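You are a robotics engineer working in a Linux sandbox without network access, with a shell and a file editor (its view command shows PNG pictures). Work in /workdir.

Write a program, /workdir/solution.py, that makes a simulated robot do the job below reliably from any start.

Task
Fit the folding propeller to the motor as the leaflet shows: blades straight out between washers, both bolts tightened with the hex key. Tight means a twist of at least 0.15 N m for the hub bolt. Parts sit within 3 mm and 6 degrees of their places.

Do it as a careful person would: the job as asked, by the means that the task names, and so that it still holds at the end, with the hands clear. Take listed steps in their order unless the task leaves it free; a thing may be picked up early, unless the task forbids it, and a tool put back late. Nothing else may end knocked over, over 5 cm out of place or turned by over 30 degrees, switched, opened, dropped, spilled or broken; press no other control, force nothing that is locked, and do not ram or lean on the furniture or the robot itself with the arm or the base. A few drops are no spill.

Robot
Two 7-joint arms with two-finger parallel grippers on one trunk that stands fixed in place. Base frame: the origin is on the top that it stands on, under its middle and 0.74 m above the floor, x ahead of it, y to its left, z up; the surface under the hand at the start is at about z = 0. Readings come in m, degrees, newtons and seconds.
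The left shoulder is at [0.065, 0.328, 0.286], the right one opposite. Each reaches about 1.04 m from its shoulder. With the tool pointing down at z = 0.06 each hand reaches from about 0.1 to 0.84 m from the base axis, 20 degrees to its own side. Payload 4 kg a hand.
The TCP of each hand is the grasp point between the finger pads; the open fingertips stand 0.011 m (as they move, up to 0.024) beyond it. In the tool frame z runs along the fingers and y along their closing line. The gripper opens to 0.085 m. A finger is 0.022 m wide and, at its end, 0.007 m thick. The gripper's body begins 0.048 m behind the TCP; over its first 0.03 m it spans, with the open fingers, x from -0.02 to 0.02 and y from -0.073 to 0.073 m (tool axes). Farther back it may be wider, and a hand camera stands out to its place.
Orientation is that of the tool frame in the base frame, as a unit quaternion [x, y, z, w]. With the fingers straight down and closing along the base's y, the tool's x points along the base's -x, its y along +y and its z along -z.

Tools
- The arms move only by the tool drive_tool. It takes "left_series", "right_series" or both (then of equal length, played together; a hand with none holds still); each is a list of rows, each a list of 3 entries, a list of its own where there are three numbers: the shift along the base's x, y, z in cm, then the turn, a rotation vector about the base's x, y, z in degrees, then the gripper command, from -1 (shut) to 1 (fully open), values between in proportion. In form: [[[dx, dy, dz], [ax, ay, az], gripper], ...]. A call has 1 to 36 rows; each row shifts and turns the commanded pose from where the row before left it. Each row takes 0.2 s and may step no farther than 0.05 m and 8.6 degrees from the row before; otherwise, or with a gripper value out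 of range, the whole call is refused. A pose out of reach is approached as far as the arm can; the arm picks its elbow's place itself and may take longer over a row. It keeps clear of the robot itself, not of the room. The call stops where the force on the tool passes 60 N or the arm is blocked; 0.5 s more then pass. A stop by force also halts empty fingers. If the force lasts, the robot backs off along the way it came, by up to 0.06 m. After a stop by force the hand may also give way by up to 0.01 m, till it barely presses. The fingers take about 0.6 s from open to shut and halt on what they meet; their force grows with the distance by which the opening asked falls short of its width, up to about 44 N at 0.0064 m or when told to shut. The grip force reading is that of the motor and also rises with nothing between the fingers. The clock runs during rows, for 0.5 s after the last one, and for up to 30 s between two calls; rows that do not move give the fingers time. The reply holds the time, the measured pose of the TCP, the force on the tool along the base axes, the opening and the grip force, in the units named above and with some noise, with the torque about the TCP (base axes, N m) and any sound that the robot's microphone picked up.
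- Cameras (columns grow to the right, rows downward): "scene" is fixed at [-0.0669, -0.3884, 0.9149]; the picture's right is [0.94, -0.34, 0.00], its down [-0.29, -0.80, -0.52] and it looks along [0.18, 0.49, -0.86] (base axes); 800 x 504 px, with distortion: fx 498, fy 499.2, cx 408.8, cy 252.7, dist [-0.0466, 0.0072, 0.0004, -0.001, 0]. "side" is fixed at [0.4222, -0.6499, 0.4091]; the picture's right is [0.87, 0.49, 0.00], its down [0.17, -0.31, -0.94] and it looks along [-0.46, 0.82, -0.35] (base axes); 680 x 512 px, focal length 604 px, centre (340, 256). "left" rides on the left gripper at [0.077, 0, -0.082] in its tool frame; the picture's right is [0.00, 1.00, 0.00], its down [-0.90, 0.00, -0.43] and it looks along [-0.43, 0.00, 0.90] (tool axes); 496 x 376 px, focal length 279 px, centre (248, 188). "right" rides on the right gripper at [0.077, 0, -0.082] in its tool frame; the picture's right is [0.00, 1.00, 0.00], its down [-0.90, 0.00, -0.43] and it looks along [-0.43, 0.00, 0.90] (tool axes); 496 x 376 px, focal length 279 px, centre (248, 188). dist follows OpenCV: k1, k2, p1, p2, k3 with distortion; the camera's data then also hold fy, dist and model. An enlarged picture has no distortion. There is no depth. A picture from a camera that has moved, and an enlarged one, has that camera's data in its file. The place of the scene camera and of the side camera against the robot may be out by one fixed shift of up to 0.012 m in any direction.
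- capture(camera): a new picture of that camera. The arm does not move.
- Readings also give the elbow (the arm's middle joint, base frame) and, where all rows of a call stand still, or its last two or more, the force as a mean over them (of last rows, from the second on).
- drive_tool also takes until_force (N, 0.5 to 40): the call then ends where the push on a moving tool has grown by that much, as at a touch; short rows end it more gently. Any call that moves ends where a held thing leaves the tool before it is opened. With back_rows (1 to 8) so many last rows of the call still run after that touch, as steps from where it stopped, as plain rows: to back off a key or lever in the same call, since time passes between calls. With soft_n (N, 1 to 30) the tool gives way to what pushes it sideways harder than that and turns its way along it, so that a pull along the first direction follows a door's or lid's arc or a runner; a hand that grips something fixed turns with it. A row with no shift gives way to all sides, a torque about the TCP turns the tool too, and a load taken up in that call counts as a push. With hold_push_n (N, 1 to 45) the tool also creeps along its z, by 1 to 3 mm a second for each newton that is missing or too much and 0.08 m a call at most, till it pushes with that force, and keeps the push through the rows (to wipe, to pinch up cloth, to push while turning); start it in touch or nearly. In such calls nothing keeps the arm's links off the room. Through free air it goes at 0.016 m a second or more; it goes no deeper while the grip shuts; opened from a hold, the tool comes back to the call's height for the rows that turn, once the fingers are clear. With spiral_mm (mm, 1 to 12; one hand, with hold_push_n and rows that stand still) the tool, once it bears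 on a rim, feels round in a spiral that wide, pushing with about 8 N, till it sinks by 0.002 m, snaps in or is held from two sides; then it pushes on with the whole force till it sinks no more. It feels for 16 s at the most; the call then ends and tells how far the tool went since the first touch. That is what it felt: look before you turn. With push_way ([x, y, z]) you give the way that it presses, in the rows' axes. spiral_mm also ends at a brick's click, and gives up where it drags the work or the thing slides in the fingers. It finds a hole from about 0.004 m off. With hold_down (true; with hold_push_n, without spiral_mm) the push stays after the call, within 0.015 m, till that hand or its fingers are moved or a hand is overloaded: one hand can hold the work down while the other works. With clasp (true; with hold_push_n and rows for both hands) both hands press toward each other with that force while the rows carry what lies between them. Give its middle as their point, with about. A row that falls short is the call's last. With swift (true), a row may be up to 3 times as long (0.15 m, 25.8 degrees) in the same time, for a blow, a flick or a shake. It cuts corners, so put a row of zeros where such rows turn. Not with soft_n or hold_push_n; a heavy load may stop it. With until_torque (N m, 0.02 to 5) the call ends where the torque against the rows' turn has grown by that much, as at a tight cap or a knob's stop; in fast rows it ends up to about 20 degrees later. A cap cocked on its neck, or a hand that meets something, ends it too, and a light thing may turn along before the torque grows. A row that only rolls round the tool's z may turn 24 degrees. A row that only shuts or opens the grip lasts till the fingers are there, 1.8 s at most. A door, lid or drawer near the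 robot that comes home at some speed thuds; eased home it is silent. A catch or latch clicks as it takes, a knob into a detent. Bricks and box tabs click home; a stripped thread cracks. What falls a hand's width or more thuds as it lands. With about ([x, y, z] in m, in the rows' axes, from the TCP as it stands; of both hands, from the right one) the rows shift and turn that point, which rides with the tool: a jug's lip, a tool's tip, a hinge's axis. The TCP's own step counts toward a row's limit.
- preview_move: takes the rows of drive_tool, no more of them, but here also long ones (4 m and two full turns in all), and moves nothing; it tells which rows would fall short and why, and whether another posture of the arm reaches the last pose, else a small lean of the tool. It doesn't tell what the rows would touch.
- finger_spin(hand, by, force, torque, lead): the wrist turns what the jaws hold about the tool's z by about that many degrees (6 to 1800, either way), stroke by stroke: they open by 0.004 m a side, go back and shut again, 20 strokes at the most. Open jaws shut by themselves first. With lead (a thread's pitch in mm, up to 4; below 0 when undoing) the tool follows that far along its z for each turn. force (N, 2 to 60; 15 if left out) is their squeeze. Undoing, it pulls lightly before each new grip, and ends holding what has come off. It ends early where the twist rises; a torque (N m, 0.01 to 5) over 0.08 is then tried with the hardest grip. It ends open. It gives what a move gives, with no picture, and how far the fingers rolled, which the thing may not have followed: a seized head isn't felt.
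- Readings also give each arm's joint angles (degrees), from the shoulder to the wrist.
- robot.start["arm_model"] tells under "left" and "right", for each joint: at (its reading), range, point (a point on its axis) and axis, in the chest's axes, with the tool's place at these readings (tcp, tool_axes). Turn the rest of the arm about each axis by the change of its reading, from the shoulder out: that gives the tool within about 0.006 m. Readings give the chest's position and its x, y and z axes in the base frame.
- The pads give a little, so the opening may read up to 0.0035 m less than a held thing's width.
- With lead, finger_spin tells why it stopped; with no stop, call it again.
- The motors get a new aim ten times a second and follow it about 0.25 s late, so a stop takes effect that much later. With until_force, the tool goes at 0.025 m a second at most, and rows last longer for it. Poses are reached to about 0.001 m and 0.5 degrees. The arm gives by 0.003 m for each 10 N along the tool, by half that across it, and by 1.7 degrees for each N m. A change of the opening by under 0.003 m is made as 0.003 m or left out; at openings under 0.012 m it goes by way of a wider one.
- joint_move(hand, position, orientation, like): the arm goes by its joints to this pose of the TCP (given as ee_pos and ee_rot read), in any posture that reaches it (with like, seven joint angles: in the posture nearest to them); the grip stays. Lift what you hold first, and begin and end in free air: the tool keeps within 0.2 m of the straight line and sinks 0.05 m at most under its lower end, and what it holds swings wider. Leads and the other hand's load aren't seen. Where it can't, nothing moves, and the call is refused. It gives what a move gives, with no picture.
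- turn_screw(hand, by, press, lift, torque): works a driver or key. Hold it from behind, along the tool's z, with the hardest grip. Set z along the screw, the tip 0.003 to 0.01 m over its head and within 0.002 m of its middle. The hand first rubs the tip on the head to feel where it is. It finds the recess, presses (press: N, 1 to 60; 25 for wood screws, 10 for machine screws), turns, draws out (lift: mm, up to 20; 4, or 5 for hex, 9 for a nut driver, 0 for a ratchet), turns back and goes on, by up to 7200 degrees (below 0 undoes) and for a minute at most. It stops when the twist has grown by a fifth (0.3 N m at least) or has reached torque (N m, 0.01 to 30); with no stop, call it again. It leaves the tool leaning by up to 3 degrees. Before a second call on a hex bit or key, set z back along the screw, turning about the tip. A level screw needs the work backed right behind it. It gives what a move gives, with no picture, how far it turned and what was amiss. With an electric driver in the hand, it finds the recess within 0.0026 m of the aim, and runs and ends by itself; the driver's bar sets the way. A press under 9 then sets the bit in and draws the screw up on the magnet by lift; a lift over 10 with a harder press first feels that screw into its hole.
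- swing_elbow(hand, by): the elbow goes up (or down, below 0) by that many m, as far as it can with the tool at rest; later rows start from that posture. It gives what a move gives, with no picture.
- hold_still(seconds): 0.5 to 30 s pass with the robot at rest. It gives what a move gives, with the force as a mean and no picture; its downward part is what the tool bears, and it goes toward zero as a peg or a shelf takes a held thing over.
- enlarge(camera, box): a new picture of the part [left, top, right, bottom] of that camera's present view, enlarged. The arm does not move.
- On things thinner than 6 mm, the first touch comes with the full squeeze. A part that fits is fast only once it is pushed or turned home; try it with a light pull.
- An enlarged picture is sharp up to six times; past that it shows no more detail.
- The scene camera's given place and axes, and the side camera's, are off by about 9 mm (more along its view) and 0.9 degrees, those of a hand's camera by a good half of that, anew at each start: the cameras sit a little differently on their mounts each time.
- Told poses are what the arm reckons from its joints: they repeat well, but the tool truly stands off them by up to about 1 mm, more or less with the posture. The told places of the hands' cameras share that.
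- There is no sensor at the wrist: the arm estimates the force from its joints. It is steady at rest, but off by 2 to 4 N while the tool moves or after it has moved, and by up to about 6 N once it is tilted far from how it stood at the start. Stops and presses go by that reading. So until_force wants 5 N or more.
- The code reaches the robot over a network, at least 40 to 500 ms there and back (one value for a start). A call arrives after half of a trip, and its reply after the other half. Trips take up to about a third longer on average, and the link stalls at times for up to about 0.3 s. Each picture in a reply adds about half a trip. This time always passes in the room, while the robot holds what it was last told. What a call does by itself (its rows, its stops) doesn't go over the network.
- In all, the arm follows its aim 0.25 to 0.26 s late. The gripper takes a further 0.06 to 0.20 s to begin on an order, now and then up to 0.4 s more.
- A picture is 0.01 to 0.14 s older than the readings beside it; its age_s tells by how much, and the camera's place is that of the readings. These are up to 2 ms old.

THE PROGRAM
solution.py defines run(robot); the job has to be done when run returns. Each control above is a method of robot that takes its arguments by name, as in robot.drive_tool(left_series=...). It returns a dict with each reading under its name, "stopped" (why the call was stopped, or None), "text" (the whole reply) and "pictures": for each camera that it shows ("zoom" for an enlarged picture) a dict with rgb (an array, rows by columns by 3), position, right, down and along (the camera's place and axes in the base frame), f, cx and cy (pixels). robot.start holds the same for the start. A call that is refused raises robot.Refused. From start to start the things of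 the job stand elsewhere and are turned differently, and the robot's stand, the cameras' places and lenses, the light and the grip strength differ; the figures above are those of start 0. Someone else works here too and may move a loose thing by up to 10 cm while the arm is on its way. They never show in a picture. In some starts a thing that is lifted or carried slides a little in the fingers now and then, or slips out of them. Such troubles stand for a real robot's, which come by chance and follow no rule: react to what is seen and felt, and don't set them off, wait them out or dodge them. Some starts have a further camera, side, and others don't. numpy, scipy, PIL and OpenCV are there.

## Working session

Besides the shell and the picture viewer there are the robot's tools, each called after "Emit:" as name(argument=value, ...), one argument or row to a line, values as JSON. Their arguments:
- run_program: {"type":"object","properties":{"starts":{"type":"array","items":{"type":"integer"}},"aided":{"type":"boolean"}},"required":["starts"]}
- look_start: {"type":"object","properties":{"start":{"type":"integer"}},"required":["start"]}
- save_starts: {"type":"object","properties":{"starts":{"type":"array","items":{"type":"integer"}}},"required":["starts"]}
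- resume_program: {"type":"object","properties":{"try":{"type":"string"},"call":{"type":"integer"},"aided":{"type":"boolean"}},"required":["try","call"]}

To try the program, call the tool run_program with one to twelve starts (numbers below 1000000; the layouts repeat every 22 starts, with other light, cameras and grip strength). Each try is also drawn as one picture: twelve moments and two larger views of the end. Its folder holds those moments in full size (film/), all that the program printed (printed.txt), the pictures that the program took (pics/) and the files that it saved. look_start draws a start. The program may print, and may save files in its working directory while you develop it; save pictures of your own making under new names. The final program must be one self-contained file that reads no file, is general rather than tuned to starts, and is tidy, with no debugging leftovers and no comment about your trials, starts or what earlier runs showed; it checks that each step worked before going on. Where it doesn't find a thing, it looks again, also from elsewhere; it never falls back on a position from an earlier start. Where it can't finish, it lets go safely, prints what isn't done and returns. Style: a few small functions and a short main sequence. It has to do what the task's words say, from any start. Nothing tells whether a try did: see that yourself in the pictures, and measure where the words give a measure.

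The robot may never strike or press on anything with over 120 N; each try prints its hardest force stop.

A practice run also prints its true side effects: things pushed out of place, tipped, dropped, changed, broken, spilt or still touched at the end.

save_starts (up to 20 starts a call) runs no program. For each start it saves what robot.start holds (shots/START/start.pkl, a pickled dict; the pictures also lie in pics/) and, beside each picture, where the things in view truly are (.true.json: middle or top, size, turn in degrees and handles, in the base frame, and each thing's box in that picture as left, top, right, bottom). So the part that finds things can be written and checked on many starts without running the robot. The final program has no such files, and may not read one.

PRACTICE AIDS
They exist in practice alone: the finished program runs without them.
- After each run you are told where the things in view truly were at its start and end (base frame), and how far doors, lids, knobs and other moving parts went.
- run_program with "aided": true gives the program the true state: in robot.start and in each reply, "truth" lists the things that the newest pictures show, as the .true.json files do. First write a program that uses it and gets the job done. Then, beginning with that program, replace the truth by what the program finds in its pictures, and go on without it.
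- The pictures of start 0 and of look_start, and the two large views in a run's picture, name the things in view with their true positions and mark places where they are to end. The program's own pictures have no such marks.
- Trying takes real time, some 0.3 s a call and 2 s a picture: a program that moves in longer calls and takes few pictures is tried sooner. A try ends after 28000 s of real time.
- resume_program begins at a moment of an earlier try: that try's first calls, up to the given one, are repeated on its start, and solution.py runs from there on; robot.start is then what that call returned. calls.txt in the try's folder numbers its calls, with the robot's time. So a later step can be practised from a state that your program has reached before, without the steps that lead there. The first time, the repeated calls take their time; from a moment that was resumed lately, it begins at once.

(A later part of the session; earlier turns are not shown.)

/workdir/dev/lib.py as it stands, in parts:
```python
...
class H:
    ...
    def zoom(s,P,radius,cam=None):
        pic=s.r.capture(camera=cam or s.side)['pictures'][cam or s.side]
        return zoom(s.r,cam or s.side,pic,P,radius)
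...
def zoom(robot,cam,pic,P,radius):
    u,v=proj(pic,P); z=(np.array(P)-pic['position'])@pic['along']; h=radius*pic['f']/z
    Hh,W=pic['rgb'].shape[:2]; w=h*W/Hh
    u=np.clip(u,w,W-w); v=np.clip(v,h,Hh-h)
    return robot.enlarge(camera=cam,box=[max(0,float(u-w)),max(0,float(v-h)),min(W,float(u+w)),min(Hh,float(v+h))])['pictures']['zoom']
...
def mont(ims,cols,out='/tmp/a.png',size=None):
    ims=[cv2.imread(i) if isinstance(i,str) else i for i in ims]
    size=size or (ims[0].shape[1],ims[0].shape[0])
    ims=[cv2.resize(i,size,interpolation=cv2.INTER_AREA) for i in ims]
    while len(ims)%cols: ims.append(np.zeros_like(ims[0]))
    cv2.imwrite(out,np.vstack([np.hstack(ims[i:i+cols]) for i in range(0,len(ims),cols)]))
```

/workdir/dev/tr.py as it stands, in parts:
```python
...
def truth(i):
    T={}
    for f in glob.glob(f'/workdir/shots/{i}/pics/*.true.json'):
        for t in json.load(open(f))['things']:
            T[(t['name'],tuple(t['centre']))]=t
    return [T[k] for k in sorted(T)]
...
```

```bash
cd /workdir; cat dev/src/a_geometry.py dev/src/b_shapes.py
```

```text
"""Fits the folding propeller to the motor and tightens both bolts with the hex key.

Lengths are in mm and angles in degrees. A pose is a 4 x 4 matrix in the base frame.
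The sections: geometry, shapes, pictures, arms, room, planning, handling, key work, main.
"""
from collections import namedtuple
from itertools import product

import cv2
import numpy as np
from numpy.linalg import inv, norm
from scipy.spatial import ConvexHull
from scipy.spatial.transform import Rotation


class Trouble(Exception):
    """A step did not work."""


# ---------------------------------------------------------------- geometry

def pose(place=(0, 0, 0), turn=(0, 0, 0)):
    T = np.eye(4)
    T[:3, :3] = Rotation.from_rotvec(turn, degrees=True).as_matrix()
    T[:3, 3] = place
    return T


def at(x=0.0, y=0.0, z=0.0, yaw=0.0):
    c, s = np.cos(np.radians(yaw)), np.sin(np.radians(yaw))
    return np.array([[c, -s, 0, x], [s, c, 0, y], [0, 0, 1, z], [0, 0, 0, 1.0]])


def put(T, points):
    return np.asarray(points, float) @ T[:3, :3].T + T[:3, 3]


def nudged(T, step):
    """T shifted by step[:3] and turned about its own origin by step[3:], in the base axes."""
    N = pose(turn=step[3:]) @ T
    N[:3, 3] = T[:3, 3] + step[:3]
    return N


def step_between(A, B):
    """The step that nudges pose A into pose B."""
    turn = Rotation.from_matrix(B[:3, :3] @ A[:3, :3].T).as_rotvec(degrees=True)
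    return np.r_[B[:3, 3] - A[:3, 3], turn]


def distance(A, B):
    return norm(A[:3, 3] - B[:3, 3])


def heading(vector):
    return np.degrees(np.arctan2(vector[1], vector[0]))


def slant(T):
    """How far the pose's z axis is from straight up."""
    return np.degrees(np.arccos(np.clip(T[2, 2], -1, 1)))


def pointing_down(tilt):
    """The tool turned fingers down, the camera on the -x side and raised by the tilt."""
    return pose(turn=(0, 180 + tilt, 0))


def rotations(axis, angles):
    """Rotation matrices about one axis, for many angles."""
    K, a = np.cross(np.eye(3), axis), np.radians(angles)[:, None, None]
    return np.eye(3) + np.sin(a) * K + (1 - np.cos(a)) * (K @ K)


def circle(radius, z, x=0.0, y=0.0, corners=32):
    a = np.linspace(0, 2 * np.pi, corners, endpoint=False)
    return np.c_[x + radius * np.cos(a), y + radius * np.sin(a), np.full(corners, float(z))]


def oval(z):
    """The outline that the hub's bar and the clamp plate share."""
    rim = circle(17, z, corners=36) @ at(yaw=5)[:3, :3].T
    rim[:, 0] += POST * np.sign(rim[:, 0])
    return rim


def prism(rim, bottom):
    return np.vstack([rim, rim * (1, 1, 0) + (0, 0, bottom)])


def rod(radius, bottom, top, x=0.0, y=0.0):
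    return prism(circle(radius, top, x, y), bottom)


def block(xs, ys, zs):
    return np.array(list(product(xs, ys, zs)), float)


def skin(solid, spacing):
    """Points all over the surface of a convex solid."""
    points = []
    for a, b, c in solid[ConvexHull(solid).simplices]:
        t = np.linspace(0, 1, int(2 * max(norm(b - a), norm(c - a), norm(c - b)) / spacing) + 2)
        u, v = (w.reshape(-1, 1) for w in np.meshgrid(t, t))
        points.append((a + u * (b - a) + v * (c - a))[(u + v)[:, 0] <= 1.0001])
    points = np.vstack(points)
    return points[np.unique(np.round(points / spacing), axis=0, return_index=True)[1]]


def bounds(solids, rounding=0.0):
    """Rows of middle, half size and corner radius of the box round each solid."""
    return np.array([[*(s.max(0) + s.min(0)) / 2, *np.ptp(s, axis=0) / 2, rounding] for s in solids])


def box_distance(points, boxes):
    """For each point, how far it is from the nearest of the boxes."""
    out = np.maximum(np.abs(points[:, None] - boxes[:, :3]) - boxes[:, 3:6], 0)
    return (np.sqrt((out * out).sum(2)) - boxes[:, 6]).min(1)


def beads(a, b, radius):
    """A row of balls (x, y, z, radius) from a to b."""
    count = int(norm(np.subtract(b, a)) / (0.45 * radius)) + 2
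    return np.c_[np.linspace(a, b, count), np.full(count, float(radius))]


# ---------------------------------------------------------------- shapes

POST = 27.0         # from the motor's axis to each post
REST = 177.0        # from the motor's axis to each blade rest
BAR_TOP, POST_TOP, RIG_TOP, TRAY_TOP = 52.3, 70.3, 9.0, 5.0
WASHER_THICK, ROOT_THICK, PLATE_THICK = 2.5, 9.0, 8.0
SHANK, BOLT_LONG, PITCH = 12.0, 20.0, 1.25
KEY_LONG = 122.0
PEGS = [at(x, y, 15.0) for x in (-103, -150) for y in (-25, 25)]     # in the tray's frame
SLEEVES = [at(-60, y, TRAY_TOP) for y in (-25, 25)]


class Shape:
    """A rigid thing, as convex solids, and the edges by which a picture shows it.

    rims: closed edges, each with 1 if it is brighter inside, -1 if darker, 0 if either.
    outlined: the solids whose silhouette counts as an edge too.
    spins: the turns about z that leave the thing looking the same.
    """

    def __init__(self, name, solids, rims=(), outlined=(), spins=(0,), spacing=3.0):
        self.name, self.solids, self.rims, self.outlined, self.spins = name, solids, rims, outlined, spins
        self.boxes = bounds(solids) if solids else None
        self.points = np.vstack([skin(s, spacing) for s in solids]) if solids else None

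    def placed(self, T):
        return [put(T, s) for s in self.solids]


def blade_solids():
    """The root ring, then the twisted airfoil piece by piece: x, half width, edge heights."""
    stations = [(13, 9.3, 4.5, 4.5), (35, 11, 4, 5.5), (60, 20, 1, 10), (90, 22, 1, 10.5),
                (130, 20, 2, 8.5), (204, 12, 3.5, 6), (225, 8, 4, 5.5), (235, 3, 4.5, 5)]
    cuts = [np.array([(x, -w, low), (x, 0, 2), (x, w, high), (x, 0, 8)]) for x, w, low, high in stations]
    return [rod(16, 0, ROOT_THICK)] + [np.vstack(pair) for pair in zip(cuts, cuts[1:])]


def rig_solids():
    bar = [prism(oval(BAR_TOP), 42)] + [rod(6.5, BAR_TOP, POST_TOP, x) for x in (-POST, POST)]
    motor = [rod(46, RIG_TOP, 42), block((-8, 8), (-54, 54), (RIG_TOP, 30))]
    rests = [block((x - 8, x + 8), (-26, 26), (RIG_TOP, 54)) for x in (-REST, REST)]
    lips = [block((x - 8, x + 8), (y - 2, y + 2), (54, 60)) for x in (-REST, REST) for y in (-24, 24)]
    return bar + motor + rests + lips


def tray_solids():
    pegs = [rod(6.5, TRAY_TOP, 18, *T[:2, 3]) for T in PEGS]
    sleeves = [rod(6.5, TRAY_TOP, 12.5, *T[:2, 3]) for T in SLEEVES]
    return pegs + sleeves + [rod(6.5, TRAY_TOP, 45)]


ROUND = tuple(range(0, 360, 15))
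BOLT_SOLIDS = [rod(6.5, SHANK, BOLT_LONG), np.vstack([rod(3.9, 1.2, SHANK), circle(2.8, 0)])]
KEY_SOLIDS = [block((-40, 40), (-9, 9), (KEY_LONG - 18, KEY_LONG)), rod(3.2, 0, KEY_LONG - 18)]
LEAFLET_FACE = np.array([(0, -210, 0), (0, 210, 0), (185, 210, 265), (185, -210, 265)], float)

WASHER = Shape("washer", [rod(15, 0, WASHER_THICK)], spins=ROUND,
               rims=[(circle(15, WASHER_THICK), 1), (circle(7, WASHER_THICK), -1)])
BLADE = Shape("blade", blade_solids(), rims=[(circle(6.9, ROOT_THICK), 0), (circle(16, ROOT_THICK), 0)],
              outlined=blade_solids()[1:], spacing=4)
PLATE = Shape("clamp plate", [prism(oval(PLATE_THICK), 0)], spins=(0, 180),
              rims=[(oval(PLATE_THICK), 0)] + [(circle(4.3, PLATE_THICK, x), 0) for x in (-POST, POST)])
BOLT = Shape("bolt", BOLT_SOLIDS, rims=[(circle(6.45, BOLT_LONG), 0)], outlined=BOLT_SOLIDS, spins=ROUND, spacing=2)
KEY = Shape("hex key", KEY_SOLIDS, outlined=KEY_SOLIDS, spins=(0, 180))
RIG = Shape("motor", rig_solids(), rims=[(oval(BAR_TOP), 1)], spacing=4)
TRAY = Shape("tray", tray_solids(), rims=[(block((-176, 30), (-50, 50), (TRAY_TOP,))[[0, 1, 3, 2]], 0)])
LEAFLET = Shape("leaflet", [np.vstack([LEAFLET_FACE, LEAFLET_FACE * (1, 1, 0)])], spacing=20)


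def finger_reach(gap):
    """How far the fingertips stand beyond the TCP."""
    return np.interp(gap, (0, 21, 30, 42.4, 64.5, 85.3), (24, 24, 23.5, 22.3, 18, 11))


def finger_solids(gap):
    """Pads, finger backs and lower links, in the tool's frame."""
    g, tip = gap / 2, finger_reach(gap)
    sizes = [(11, 6.5, 38, 0), (8, 13, 45, 6), (14, 31, 62, 39)]
    return [block((-x, x), (side * g, side * (g + thick)), (tip - back, tip - front))
            for x, thick, back, front in sizes for side in (-1, 1)]


def hand_boxes(gap):
    """The whole hand up to the wrist, in the tool's frame."""
    tip, wide = finger_reach(gap), 61 + 0.14 * gap
    waist = (gap / 2 + 31 + wide) / 2
    body = [block((-19, 19), (-waist, waist), (tip - 76, tip - 60)), block((-8, 8), (-wide, wide), (-92, tip - 74)),
            block((-19, 19), (-42, 42), (-100, -48)), block((-53, -30), (-16, 16), (-120, -81)),
            block((37, 97), (-14, 14), (-118, -82)), block((30, 79), (-44, 44), (-168, -134))]
    tubes = [(0, 0, -195, 0, 0, 65, 38), (0, 0, -295, 0, 0, 15, 46)]
    return np.vstack([bounds(finger_solids(gap) + body), tubes])


def pad_marks(gap):
    """The light flanks of both pads, as the hand's camera sees them."""
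    tip = finger_reach(gap) - 3.8
    flanks = [block((11,), (s * (gap / 2 + 1.37), s * (gap / 2 + 6.38)), (tip - 33.8, tip)) for s in (-1, 1)]
    return Shape("fingers", [], rims=[(flank[[0, 1, 3, 2]], 0) for flank in flanks])


MAST = np.vstack([beads((0, 0, -10), (0, 0, 15), 50), beads((0, 0, 50), (0, 0, 80), 42),
                  beads((-110, -18, 100), (55, -18, 100), 15), beads((-110, 18, 100), (55, 18, 100), 15),
                  beads((-10, 0, 110), (-170, 0, 730), 23), beads((-170, 0, 730), (-170, 0, 850), 25),
                  beads((-130, -60, 880), (-130, 60, 880), 90)])
```

```bash
cd /workdir; cat dev/src/c_pictures.py dev/src/d_arms.py
```

```text
# ---------------------------------------------------------------- pictures

Fit = namedtuple("Fit", "pose quality seen")    # quality: share of the edges in view that were found


class View:
    """One picture with the pose of its camera (x right, y down, z along the view)."""

    def __init__(self, picture, camera):
        self.rgb, self.camera = np.asarray(picture["rgb"]), camera
        self.focal, self.centre = picture["f"], np.array([picture["cx"], picture["cy"]]) - 0.5
        self.size = np.array(self.rgb.shape[1::-1])
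        self.smooth = cv2.GaussianBlur(np.sqrt(self.rgb.astype(np.float32) * 255), (0, 0), 0.9)
        self.hand = []      # solids of the hand that took it

    def project(self, points):
        p = (points - self.camera[:3, 3]) @ self.camera[:3, :3]
        return p[..., :2] / np.maximum(p[..., 2:], 5) * self.focal + self.centre

    def ground(self, pixel, z):
        """The point at height z that a pixel shows."""
        ray = self.camera[:3, :3] @ np.r_[(pixel - self.centre) / self.focal, 1]
        return self.camera[:3, 3] + ray * (z - self.camera[2, 3]) / ray[2]

    def scale(self, point):
        """Pixels for each mm at a point."""
        return self.focal / max(5, (point - self.camera[:3, 3]) @ self.camera[:3, 2])

    def sample(self, image, pixels):
        pixels = pixels.astype(np.float32)
        return cv2.remap(image, pixels[..., 0], pixels[..., 1], cv2.INTER_LINEAR, borderMode=cv2.BORDER_REPLICATE)

    def cover(self, solids, rim=3):
        """A mask of the pixels that the solids hide, with a rim round them."""
        mask = np.zeros(self.rgb.shape[:2], np.uint8)
        for solid in solids:
            cv2.fillConvexPoly(mask, cv2.convexHull(self.project(solid).clip(-9999, 9999).astype(np.int32)), 1)
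        return cv2.dilate(mask, np.ones((2 * rim + 1,) * 2, np.uint8))

    def shows(self, points, mask):
        pixels = self.project(points)
        inside = ((pixels > 3) & (pixels < self.size - 4)).all(-1)
        column, row = np.moveaxis(np.where(inside[..., None], pixels, 0).astype(int), -1, 0)
        return inside & (mask[row, column] == 0)

    def plan_view(self, middle, half, z, pixel=1.0):
        """The picture redrawn as seen from straight above at height z: colours, points, validity."""
        steps = np.arange(-half, half, pixel)
        x, y = np.meshgrid(middle[0] + steps, middle[1] + steps, indexing="ij")
        points = np.stack([x, y, np.full_like(x, z)], -1)
        return self.sample(self.rgb, self.project(points)), points, self.shows(points, self.cover(self.hand))


def along_loop(view, T, loop, polarity):
    """Rows of point, outward direction in the picture and polarity, every few pixels round a loop."""
    pixels = view.project(put(T, loop)).clip(-3000, 3000)
    sides = np.roll(pixels, -1, 0) - pixels
    lengths = norm(sides, axis=1) + 1e-9
    ends = np.cumsum(lengths)
    marks = np.arange(0.5, ends[-1], np.clip(ends[-1] / 60, 2, 5))
    i = np.searchsorted(ends, marks)
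    share = 1 - (ends[i] - marks) / lengths[i]
    points = loop[i] + share[:, None] * (np.roll(loop, -1, 0)[i] - loop[i])
    way = np.sign(np.sum(pixels[:, 0] * sides[:, 1] - pixels[:, 1] * sides[:, 0]))
    return np.c_[points, way * sides[i, ::-1] * (1, -1) / lengths[i, None], np.full(len(i), polarity)]


def model_edges(view, shape, T, mask):
    """The edges of a shape at pose T that the view should show."""
    facing = shape.solids == [] or T[:3, 2] @ (view.camera[:3, 3] - T[:3, 3]) > 0.25 * distance(view.camera, T)
    rows = [along_loop(view, T, loop, polarity) for loop, polarity in shape.rims if facing]
    hulls = [view.project(put(T, solid)).astype(np.float32) for solid in shape.outlined]
    whole = view.cover(shape.placed(T), 0) if hulls else None
    for solid, pixels in zip(shape.outlined, hulls):
        edge = along_loop(view, T, solid[cv2.convexHull(pixels, returnPoints=False)[:, 0]], 0)
        if len(edge):
            beyond = view.project(put(T, edge[:, :3])) + 3 * edge[:, 3:5]
            rows.append(edge[view.sample(whole, beyond[None])[0] == 0])
    rows = np.vstack(rows + [np.zeros((0, 6))])
    return rows[view.shows(put(T, rows[:, :3]), mask)]


def contrast(change, polarity):
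    """Edge strength from the colour change outward, counting only the right sense."""
    return norm(change, axis=-1) * (polarity * change.sum(-1) <= 0)


def nearest_edges(view, pixels, rows, span):
    """For each model point, the offset to the likeliest edge within span pixels, and its strength."""
    steps = np.arange(-span - 1.5, span + 1.6, 0.5)
    profile = view.sample(view.smooth, pixels[:, None] + steps[:, None] * rows[:, None, 3:5])
    power = contrast(profile[:, 4:] - profile[:, :-4], rows[:, 5:]) / 2
    left, middle, right, steps = power[:, :-2], power[:, 1:-1], power[:, 2:], steps[3:-3]
    peak = (middle >= left) & (middle > right)
    best = np.argmax(peak * np.sqrt(middle) * np.exp(-0.5 * (steps / span) ** 2), 1)
    a, b, c, is_peak = (v[np.arange(len(best)), best] for v in (left, middle, right, peak))
    return steps[best] + 0.25 * (a - c) / np.minimum(a - 2 * b + c, -1e-6), b * is_peak


def slide(view, shape, T, mask, reach):
    """Slides a shape over the picture by up to reach mm. Gives its best score and pose."""
    rows = model_edges(view, shape, T, mask)
    if len(rows) < 12:
        return 0.0, T
    rows = rows[::len(rows) // 90 + 1]
    middle = put(T, rows[:, :3]).mean(0)
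    span = reach * view.scale(middle)
    stride = max(1.0, span / 16)
    steps = np.arange(-int(span / stride), int(span / stride) + 1) * stride
    shifts = np.array(list(product(steps, steps)))
    pixels, across = view.project(put(T, rows[:, :3])) + shifts[:, None], rows[:, 3:5] * max(1.2, 0.75 * stride)
    change = view.sample(view.smooth, pixels + across) - view.sample(view.smooth, pixels - across)
    power = contrast(change, rows[:, 5])
    scores = (power / (power + 25)).mean(1) * (1 - 0.15 * (norm(shifts, axis=1) / max(span, 1)) ** 2)
    best = np.argmax(scores)
    ray = middle - view.camera[:3, 3]
    sideways = view.camera[:3, :2] @ shifts[best] / view.scale(middle)
    if ray[2] < -0.5 * norm(ray):
        sideways -= ray * sideways[2] / ray[2]
    return scores[best], at(*sideways) @ T


def refine(view, shape, T, mask, doubt, spans=(6, 3, 2)):
    """Pulls a pose onto the picture's edges. doubt: its uncertainty, as a step of six numbers."""
    step, stiffness = np.zeros(6), np.diag(1 / np.square(doubt))
    for span in (*spans, None):
        rows = model_edges(view, shape, nudged(T, step), mask)
        if len(rows) < 12:
            return Fit(T, 0.0, len(rows))

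        def offsets(s):
            return (view.project(put(nudged(T, s), rows[:, :3])) * rows[:, 3:5]).sum(1)

        found, power = nearest_edges(view, view.project(put(nudged(T, step), rows[:, :3])), rows, span or 3)
        if span is None:
            return Fit(nudged(T, step), np.mean((abs(found) < 1.3) & (power > 2.5)), len(rows))
        wanted = offsets(step) + found
        for _ in range(5):
            error = offsets(step) - wanted
            slope = np.stack([(offsets(step + d) - wanted - error) / 0.01 for d in 0.01 * np.eye(6)], 1)
            weight = power / (power + 6) / (1 + (error / (0.25 * span)) ** 2) * min(1, 60 / len(rows)) * 2
            step = step - np.linalg.solve(slope.T * weight @ slope + stiffness,
                                          slope.T * weight @ error + stiffness @ step)


def match(view, shape, guesses, reach, doubt, hidden=()):
    """The best fit of a shape within reach mm of any of the guessed poses."""
    mask = view.cover([*view.hand, *hidden])
    trials = sorted((slide(view, shape, T, mask, reach) for T in guesses), key=lambda trial: -trial[0])
    return max((refine(view, shape, T, mask, doubt) for _, T in trials[:3]), key=lambda fit: fit.quality)


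# ---------------------------------------------------------------- arms

OPEN = 85.0
PARKED = np.array([32.0, -32, 95, 75, -25, 95, 0])      # upper arm leaning away from the work


def camera_pose(picture):
    T = np.eye(4)
    T[:3, :3] = Rotation.from_matrix(np.c_[picture["right"], picture["down"], picture["along"]]).as_matrix()
    T[:3, 3] = 1000 * np.asarray(picture["position"])
    return T


class Chain:
    """Forward and inverse kinematics of one arm."""

    def __init__(self, start, side):
        model, chest = start["arm_model"][side], 1000 * np.array(start["chest position"])
        self.read_at, self.limits = np.array(model["at"]), np.array(model["range"])
        self.pivots = 1000 * np.array(model["point"]) + chest
        self.axes = np.array(model["axis"]) / norm(model["axis"], axis=1)[:, None]
        self.tool = pose(1000 * np.array(model["tcp"]) + chest,
                         Rotation.from_matrix(np.transpose(model["tool_axes"])).as_rotvec(degrees=True))
        (self.upright,), (pivots,), (axes,) = self.forward(np.zeros((1, 7)))
        self.senses = np.sign(axes.sum(1))
        self.shoulder = np.r_[pivots[0, :2], pivots[1, 2]]
        self.lengths = np.diff([*pivots[[1, 3, 5], 2], self.upright[2, 3]])

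    def forward(self, postures):
        """Tool poses, joint places and joint axes for rows of joint angles."""
        T, pivots, axes = np.tile(np.eye(4), (len(postures), 1, 1)), [], []
        for pivot, axis, angles in zip(self.pivots, self.axes, (postures - self.read_at).T):
            pivots.append(T[:, :3, :3] @ pivot + T[:, :3, 3])
            axes.append(T[:, :3, :3] @ axis)
            T[:, :3, :3] = T[:, :3, :3] @ rotations(axis, angles)
            T[:, :3, 3] = pivots[-1] - T[:, :3, :3] @ pivot
        return T @ self.tool, np.stack(pivots, 1), np.stack(axes, 1)

    def postures(self, T, swivels=np.arange(-75, 76, 15)):
        """Joint angles that reach T, for each elbow swivel and branch, or None beyond reach."""
        upper, fore, hand = self.lengths
        wrist = T[:3, 3] - hand * T[:3, 2] - self.shoulder
        line = wrist / norm(wrist)
        foot = (upper ** 2 - fore ** 2 + wrist @ wrist) / (2 * norm(wrist))
        if abs(foot) >= upper:
            return None
        up = np.array([-1e-3, 0, 1]) - line[2] * line
        elbow = foot * line + np.sqrt(upper ** 2 - foot ** 2) * rotations(line, swivels) @ (up / norm(up))
        y, z, rows = (0, 1, 0), (0, 0, 1), []
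        for front in (1, -1):
            q1, q2 = heading(front * elbow.T), front * np.degrees(np.arccos(elbow[:, 2] / upper))
            R = rotations(z, q1) @ rotations(y, q2)
            forearm = np.einsum("nji,nj->in", R, wrist - elbow)
            q3, q4 = heading(forearm), np.degrees(np.arctan2(norm(forearm[:2], axis=0), forearm[2]))
            W = (R @ rotations(z, q3) @ rotations(y, q4)).transpose(0, 2, 1) @ T[:3, :3] @ self.upright[:3, :3].T
            for bend in (1, -1):
                q6 = bend * np.degrees(np.arccos(W[:, 2, 2].clip(-1, 1)))
                rows.append(np.c_[q1, q2, q3, q4, heading(bend * W[:, :2, 2].T), q6,
                                  heading(bend * (W[:, 2, :2] * (-1, 1)).T)])
        return np.vstack(rows) * self.senses

    def slack(self, postures):
        """How far each posture is from the nearest end of a joint."""
        return np.minimum(postures - self.limits[:, 0], self.limits[:, 1] - postures).min(-1)

    def column(self):
        """Balls for the base and shoulder, which never move."""
        x, y, z = self.shoulder
        return np.vstack([beads((x, y, 0), (x, y, z), 47), beads((x - 35, y, 20), (x - 35, y, 70), 33)])

    def links(self, postures):
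        """Balls for the upper arm (the first eight) and the forearm, for each posture."""
        pivots = self.forward(postures)[1]
        upper = np.linspace(pivots[:, 1], pivots[:, 3], 9, axis=1)[:, 1:]
        fore = np.linspace(pivots[:, 3], pivots[:, 5], 8, axis=1)[:, 1:]
        radii = np.r_[56, 52, 48, 48, 48, 48, 52, 60, 52, 46, 42, 42, 42, 44, 48]
        return np.dstack([np.hstack([upper, fore]), np.tile(radii, (len(postures), 1))])


class Arm:
    """One arm with its gripper and camera."""

    def __init__(self, robot, side):
        self.robot, self.side, self.chain = robot, side, Chain(robot.start, side)
        self.grip = 1.0
        self.part, self.in_hand = None, None        # what it holds, and its pose in the tool's frame
        self.note(robot.start)
        self.told_mount = self.mount = inv(self.tool) @ camera_pose(robot.start["pictures"][side])

    def note(self, reply):
        def read(name):
            return np.array(reply[f"{self.side}_{name}"], float)

        self.tool = pose(1000 * read("ee_pos"), Rotation.from_quat(read("ee_rot")).as_rotvec(degrees=True))
        self.joints, self.gap = read("joint angles"), 1000 * read("finger_gap")
        self.force, self.moment = read("ft_force"), read("moment")

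    def call(self, control, **arguments):
        """Runs a control. Gives why it was stopped, or None."""
        reply = getattr(self.robot, control)(**arguments)
        self.note(reply)
        return reply["stopped"]

    def rows(self, steps):
        return {f"{self.side}_series": [[(s[:3] / 10).tolist(), s[3:].tolist(), self.grip] for s in np.array(steps, float)]}

    def drive(self, steps, **options):
        return self.call("drive_tool", **self.rows(steps), **options)

    def move(self, T, stride=12.0, **options):
        """Goes straight to the pose T, by at most stride mm in each row."""
        step = step_between(self.tool, T)
        count = min(36, int(max(norm(step[:3]) / stride, norm(step[3:]) / 5)) + 1)
        return self.drive([step / count] * count, **options)

    def can_pass(self, poses):
        """Asks the robot whether the tool can go through these poses from where it is."""
        steps = [step_between(a, b) for a, b in zip([self.tool, *poses], poses)]
        return "fall short" not in self.robot.preview_move(**self.rows(steps))["text"]

    def swing(self, posture):
        T = self.chain.forward(posture[None])[0][0]
        return self.call("joint_move", hand=self.side, position=(T[:3, 3] / 1000).tolist(),
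                         orientation=Rotation.from_matrix(T[:3, :3]).as_quat().tolist(), like=posture.tolist())

    def jaws(self, gap):
        self.grip = float(np.clip(2 * gap / OPEN - 1, -1, 1))
        self.drive([np.zeros(6)])

    def view(self, picture):
        self.tool = camera_pose(picture) @ inv(self.told_mount)
        view = View(picture, self.tool @ self.mount)
        view.hand = [put(self.tool, solid) for solid in finger_solids(self.gap)]
        return view

    def snap(self):
        return self.view(self.robot.capture(camera=self.side)["pictures"][self.side])

    def zoom(self, point, radius):
        """An enlarged picture of what lies within radius of a point."""
        whole = self.wide_view
        whole.camera = self.tool @ self.mount
        half = whole.size / whole.size[1] * np.clip(radius * whole.scale(point), 32, whole.size[1] / 2 - 1)
        middle = np.clip(whole.project(np.asarray(point, float)), half, whole.size - half)
        box = np.r_[middle - half, middle + half].round().astype(int).tolist()
        return self.view(self.robot.enlarge(camera=self.side, box=box)["pictures"]["zoom"])

    def calibrate(self):
        """Finds how the camera really sits on the hand, from how it sees the finger pads."""
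        self.wide_view = self.snap()
        for gap in (66, 54, 76):
            self.jaws(gap)
            self.call("hold_still", seconds=0.5)
            view = self.zoom(self.tool[:3, 3], gap / 2 + 8)
            view.hand, marks = [], pad_marks(self.gap)
            guesses = [at(*view.camera[:3, 2] * depth) @ self.tool for depth in range(-10, 11, 2)]
            fit = match(view, marks, guesses, 11, (4, 4, 4, 0.7, 0.7, 0.7))
            if fit.quality > 0.8:
                self.mount = inv(fit.pose) @ view.camera
                return
        raise Trouble(f"the {self.side} camera does not show the fingers clearly")
```

View /workdir/start0/pics/000_scene.png

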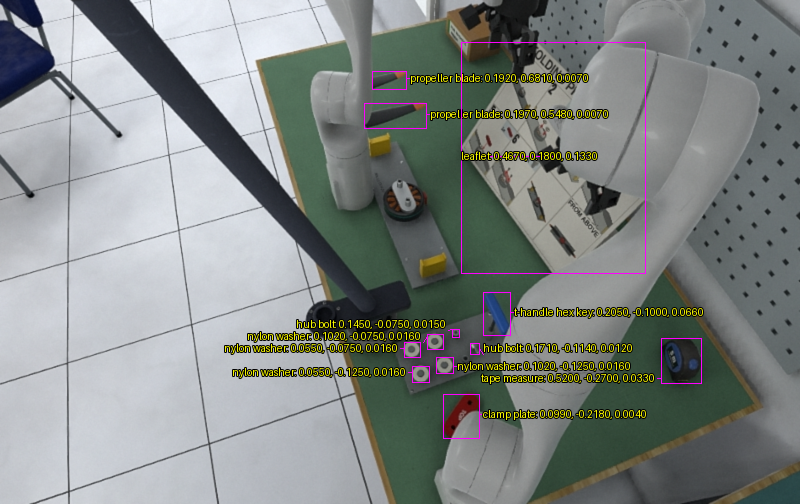

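```bash
cd /workdir; cat dev/lib.py dev/tr.py dev/build.py; cat solution.py; python3 -c "
import sys; sys.path.insert(0,'dev')
from tr import *
import json
t=truth(9)
print(json.dumps(t)[:3000])
"; ls runs/009_start0/pics | head -50
```

```text
import numpy as np, cv2, json, glob, pickle, os
from scipy.spatial.transform import Rotation as Rot
DOWN=np.diag([-1.,1,-1])
def rz(a): return Rot.from_euler('z',a,degrees=True).as_matrix()
def ry(a): return Rot.from_euler('y',a,degrees=True).as_matrix()
def rx(a): return Rot.from_euler('x',a,degrees=True).as_matrix()
def tool(yaw,tilt=0):
    """yaw 0: camera on the -x side. tilt>0 raises the camera side."""
    return rz(yaw)@ry(tilt)@DOWN
class H:
    def __init__(s,robot,side):
        s.r=robot; s.side=side; s.st=robot.start; s.grip=1
    def upd(s,r):
        if s.side+'_ee_pos' in r: s.st=r
        if r['stopped']: print('STOPPED',r['stopped'])
        return r
    @property
    def p(s): return np.array(s.st[s.side+'_ee_pos'])
    @property
    def R(s): return Rot.from_quat(s.st[s.side+'_ee_rot']).as_matrix()
    @property
    def q(s): return np.array(s.st[s.side+'_joint angles'])
    @property
    def gap(s): return s.st[s.side+'_finger_gap']
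    @property
    def F(s): return np.array(s.st[s.side+'_ft_force'])
    def go(s,p,R=None,grip=None,step=0.03,**k):
        if grip is not None: s.grip=grip
        d=np.array(p)-s.p
        w=np.zeros(3) if R is None else Rot.from_matrix(R@s.R.T).as_rotvec(degrees=True)
        n=int(max(np.linalg.norm(d)/step,np.linalg.norm(w)/8,0))+1
        rows=[[list(d*100/n),list(w/n),s.grip]]*n
        for i in range(0,n,36):
            r=s.upd(s.r.drive_tool(**{s.side+'_series':rows[i:i+36]},**k))
        return r
    def jaw(s,g):
        s.grip=g
        return s.upd(s.r.drive_tool(**{s.side+'_series':[[[0,0,0],[0,0,0],g]]}))
    def jm(s,p,R,like=None):
        k={} if like is None else {'like':list(map(float,like))}
        return s.upd(s.r.joint_move(hand=s.side,position=list(map(float,p)),orientation=list(Rot.from_matrix(R).as_quat()),**k))
    def zoom(s,P,radius,cam=None):
        pic=s.r.capture(camera=cam or s.side)['pictures'][cam or s.side]
        return zoom(s.r,cam or s.side,pic,P,radius)
def proj(pic,P):
    d=np.asarray(P)-np.array(pic['position'])
    z=d@np.array(pic['along']); x=d@np.array(pic['right'])/z; y=d@np.array(pic['down'])/z
    if 'dist' in pic:
        k1,k2,p1,p2,k3=pic['dist']; r2=x*x+y*y; k=1+k1*r2+k2*r2*r2+k3*r2**3
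        x,y=x*k+2*p1*x*y+p2*(r2+2*x*x), y*k+p1*(r2+2*y*y)+2*p2*x*y
    return np.stack([pic['f']*x+pic['cx'],pic.get('fy',pic['f'])*y+pic['cy']],-1)
def zoom(robot,cam,pic,P,radius):
    u,v=proj(pic,P); z=(np.array(P)-pic['position'])@pic['along']; h=radius*pic['f']/z
    Hh,W=pic['rgb'].shape[:2]; w=h*W/Hh
    u=np.clip(u,w,W-w); v=np.clip(v,h,Hh-h)
    return robot.enlarge(camera=cam,box=[max(0,float(u-w)),max(0,float(v-h)),min(W,float(u+w)),min(Hh,float(v+h))])['pictures']['zoom']
def load(path):
    p=json.load(open(path[:-4]+'.json')); p={k:(np.array(v) if isinstance(v,list) else v) for k,v in p.items()}
    p['rgb']=cv2.imread(path)[...,::-1].copy(); return p
def ray(pic,u,v):
    return np.array(pic['along'])+(u-pic['cx'])/pic['f']*np.array(pic['right'])+(v-pic['cy'])/pic['f']*np.array(pic['down'])
def onz(pic,u,v,z):
    d=ray(pic,u,v); return np.array(pic['position'])+d*(z-pic['position'][2])/d[2]
def last(): return sorted(glob.glob('/workdir/runs/*'),key=lambda s:int(os.path.basename(s).split('_')[0]))[-1]
def mont(ims,cols,out='/tmp/a.png',size=None):
    ims=[cv2.imread(i) if isinstance(i,str) else i for i in ims]
    size=size or (ims[0].shape[1],ims[0].shape[0])
    ims=[cv2.resize(i,size,interpolation=cv2.INTER_AREA) for i in ims]
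    while len(ims)%cols: ims.append(np.zeros_like(ims[0]))
    cv2.imwrite(out,np.vstack([np.hstack(ims[i:i+cols]) for i in range(0,len(ims),cols)]))
import json,glob,pickle
def truth(i):
    T={}
    for f in glob.glob(f'/workdir/shots/{i}/pics/*.true.json'):
        for t in json.load(open(f))['things']:
            T[(t['name'],tuple(t['centre']))]=t
    return [T[k] for k in sorted(T)]
def start(i): return pickle.load(open(f'/workdir/shots/{i}/start.pkl','rb'))
import glob
s=''.join(open(f).read() for f in sorted(glob.glob('/workdir/dev/src/*.py')))
open('/workdir/dev/sol.py','w').write(s.rstrip('\n')+'\n')
import sys,re; sys.path.insert(0,'/workdir/dev')
from kin import *
np.set_printoptions(precision=4,suppress=True,linewidth=150)
LOG=[]
def run(robot):
    L,R=H(robot,'left'),H(robot,'right')
    L.jm([0.3,0.45,0.45],tool(0))
    R.go([0.33,-0.15,0.27]); R.go([0.33,-0.15,0.06]); R.jaw(-0.3)
    for t in (20,45,-35):
        R.go([0.33,-0.15,0.05],tool(0,t) if t>0 else tool(0,0))
        if t<0: R.go([0.38,-0.17,0.05],tool(0,t))
        R.upd(robot.hold_still(seconds=0.5)); F0=R.F
        R.go(R.p-[0,0,0.035],step=0.002,until_force=5); R.upd(robot.hold_still(seconds=0.5))
        print(t,R.p,R.F-F0, 'box corner would be',0.0235*np.cos(np.radians(t))+0.011*abs(np.sin(np.radians(t))))
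        R.go(R.p+[0,0,0.03])
    R.go([0.33,-0.15,0.2],tool(0)); R.go([0.33,-0.2,0.36])
    L.jm([0.33,0.2,0.45],rx(-90)@tool(-90,25.6))
    for yaw,g in ((0,-0.3),(90,-0.3),(90,1),(90,-1)):
        R.go([0.33,-0.2,0.36],tool(yaw)); R.jaw(g)
        z=L.zoom(R.p+[0,0,0.11],0.16); LOG.append(dict(pic=z,p=L.p,R=L.R,p2=R.p,R2=R.R,gap=R.gap))
    pickle.dump(LOG,open('log.pkl','wb'))
[{"name": "clamp plate", "centre": [0.324, -0.004, 0.004], "size": [0.087, 0.034, 0.008], "yaw": -25.0, "tilt": 0, "foot_top_z": [0.0, 0.008], "box": [178, 48, 215, 108]}, {"name": "hub bolt", "centre": [0.205, 0.125, 0.015], "size": [0.013, 0.013, 0.02], "yaw": 90.0, "tilt": 0, "foot_top_z": [0.005, 0.025]}, {"name": "hub bolt", "centre": [0.205, 0.175, 0.015], "size": [0.013, 0.013, 0.02], "yaw": 90.0, "tilt": 0, "foot_top_z": [0.005, 0.025]}, {"name": "nylon washer", "centre": [0.248, 0.125, 0.016], "size": [0.03, 0.03, 0.002], "yaw": 90.0, "tilt": 0, "foot_top_z": [0.015, 0.018], "box": [277, 5, 300, 31]}, {"name": "nylon washer", "centre": [0.248, 0.175, 0.016], "size": [0.03, 0.03, 0.002], "yaw": 90.0, "tilt": 0, "foot_top_z": [0.015, 0.018], "box": [315, 5, 339, 32]}, {"name": "nylon washer", "centre": [0.295, 0.125, 0.016], "size": [0.03, 0.03, 0.002], "yaw": 90.0, "tilt": 0, "foot_top_z": [0.015, 0.018], "box": [275, 46, 297, 70]}, {"name": "nylon washer", "centre": [0.295, 0.175, 0.016], "size": [0.03, 0.03, 0.002], "yaw": 90.0, "tilt": 0, "foot_top_z": [0.015, 0.018], "box": [311, 46, 334, 70]}, {"name": "propeller blade", "centre": [0.175, -0.471, 0.007], "size": [0.251, 0.042, 0.013], "yaw": -169.0, "tilt": 0, "foot_top_z": [0.0, 0.014]}, {"name": "propeller blade", "centre": [0.183, -0.648, 0.007], "size": [0.251, 0.042, 0.013], "yaw": 168.0, "tilt": 0, "foot_top_z": [0.0, 0.014]},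 {"name": "t-handle hex key", "centre": [0.145, 0.15, 0.066], "size": [0.08, 0.018, 0.122], "yaw": 90.0, "tilt": 0, "foot_top_z": [0.005, 0.127]}]
000_left.json
000_left.png
000_right.json
000_right.png
000_scene.json
000_scene.png
000_side.json
000_side.png
006_left.json
006_left.png
007_zoom.json
007_zoom.png
011_left.json
011_left.png
012_zoom.json
012_zoom.png
015_left.json
015_left.png
016_zoom.json
016_zoom.png
071_right.json
071_right.png
072_zoom.json
072_zoom.png
076_right.json
076_right.png
077_zoom.json
077_zoom.png
082_right.json
082_right.png
083_zoom.json
083_zoom.png
087_right.json
087_right.png
088_zoom.json
088_zoom.png
092_right.json
092_right.png
093_zoom.json
093_zoom.png
097_right.json
097_right.png
098_zoom.json
098_zoom.png
102_right.json
102_right.png
103_zoom.json
103_zoom.png
107_right.json
107_right.png
```

```bash
cd /workdir; ls runs/008_start0/pics/*.png; python3 -c "
import sys; sys.path.insert(0,'dev')
from lib import *
f=sorted(glob.glob('runs/008_start0/pics/*zoom.png'))
print(len(f))
mont(f[-12:],4)
"
```

```text
runs/008_start0/pics/000_left.png
runs/008_start0/pics/000_right.png
runs/008_start0/pics/000_scene.png
runs/008_start0/pics/000_side.png
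runs/008_start0/pics/004_left.png
runs/008_start0/pics/005_zoom.png
runs/008_start0/pics/009_left.png
runs/008_start0/pics/010_zoom.png
runs/008_start0/pics/014_left.png
runs/008_start0/pics/015_zoom.png
runs/008_start0/pics/018_left.png
runs/008_start0/pics/020_zoom.png
runs/008_start0/pics/023_left.png
runs/008_start0/pics/024_zoom.png
runs/008_start0/pics/029_left.png
runs/008_start0/pics/030_zoom.png
runs/008_start0/pics/037_right.png
runs/008_start0/pics/038_zoom.png
runs/008_start0/pics/041_right.png
runs/008_start0/pics/043_zoom.png
runs/008_start0/pics/046_right.png
runs/008_start0/pics/047_zoom.png
runs/008_start0/pics/051_right.png
runs/008_start0/pics/052_zoom.png
runs/008_start0/pics/056_right.png
runs/008_start0/pics/057_zoom.png
runs/008_start0/pics/061_right.png
runs/008_start0/pics/062_zoom.png
runs/008_start0/pics/066_right.png
runs/008_start0/pics/067_zoom.png
runs/008_start0/pics/076_right.png
runs/008_start0/pics/077_zoom.png
runs/008_start0/pics/080_right.png
runs/008_start0/pics/081_zoom.png
runs/008_start0/pics/085_right.png
runs/008_start0/pics/086_zoom.png
runs/008_start0/pics/089_right.png
runs/008_start0/pics/090_zoom.png
runs/008_start0/pics/094_right.png
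runs/008_start0/pics/095_zoom.png
runs/008_start0/pics/102_right.png
runs/008_start0/pics/103_zoom.png
runs/008_start0/pics/107_right.png
runs/008_start0/pics/108_zoom.png
runs/008_start0/pics/112_right.png
runs/008_start0/pics/113_zoom.png
runs/008_start0/pics/116_right.png
runs/008_start0/pics/117_zoom.png
runs/008_start0/pics/121_right.png
runs/008_start0/pics/122_zoom.png
runs/008_start0/pics/125_right.png
runs/008_start0/pics/126_zoom.png
24
```

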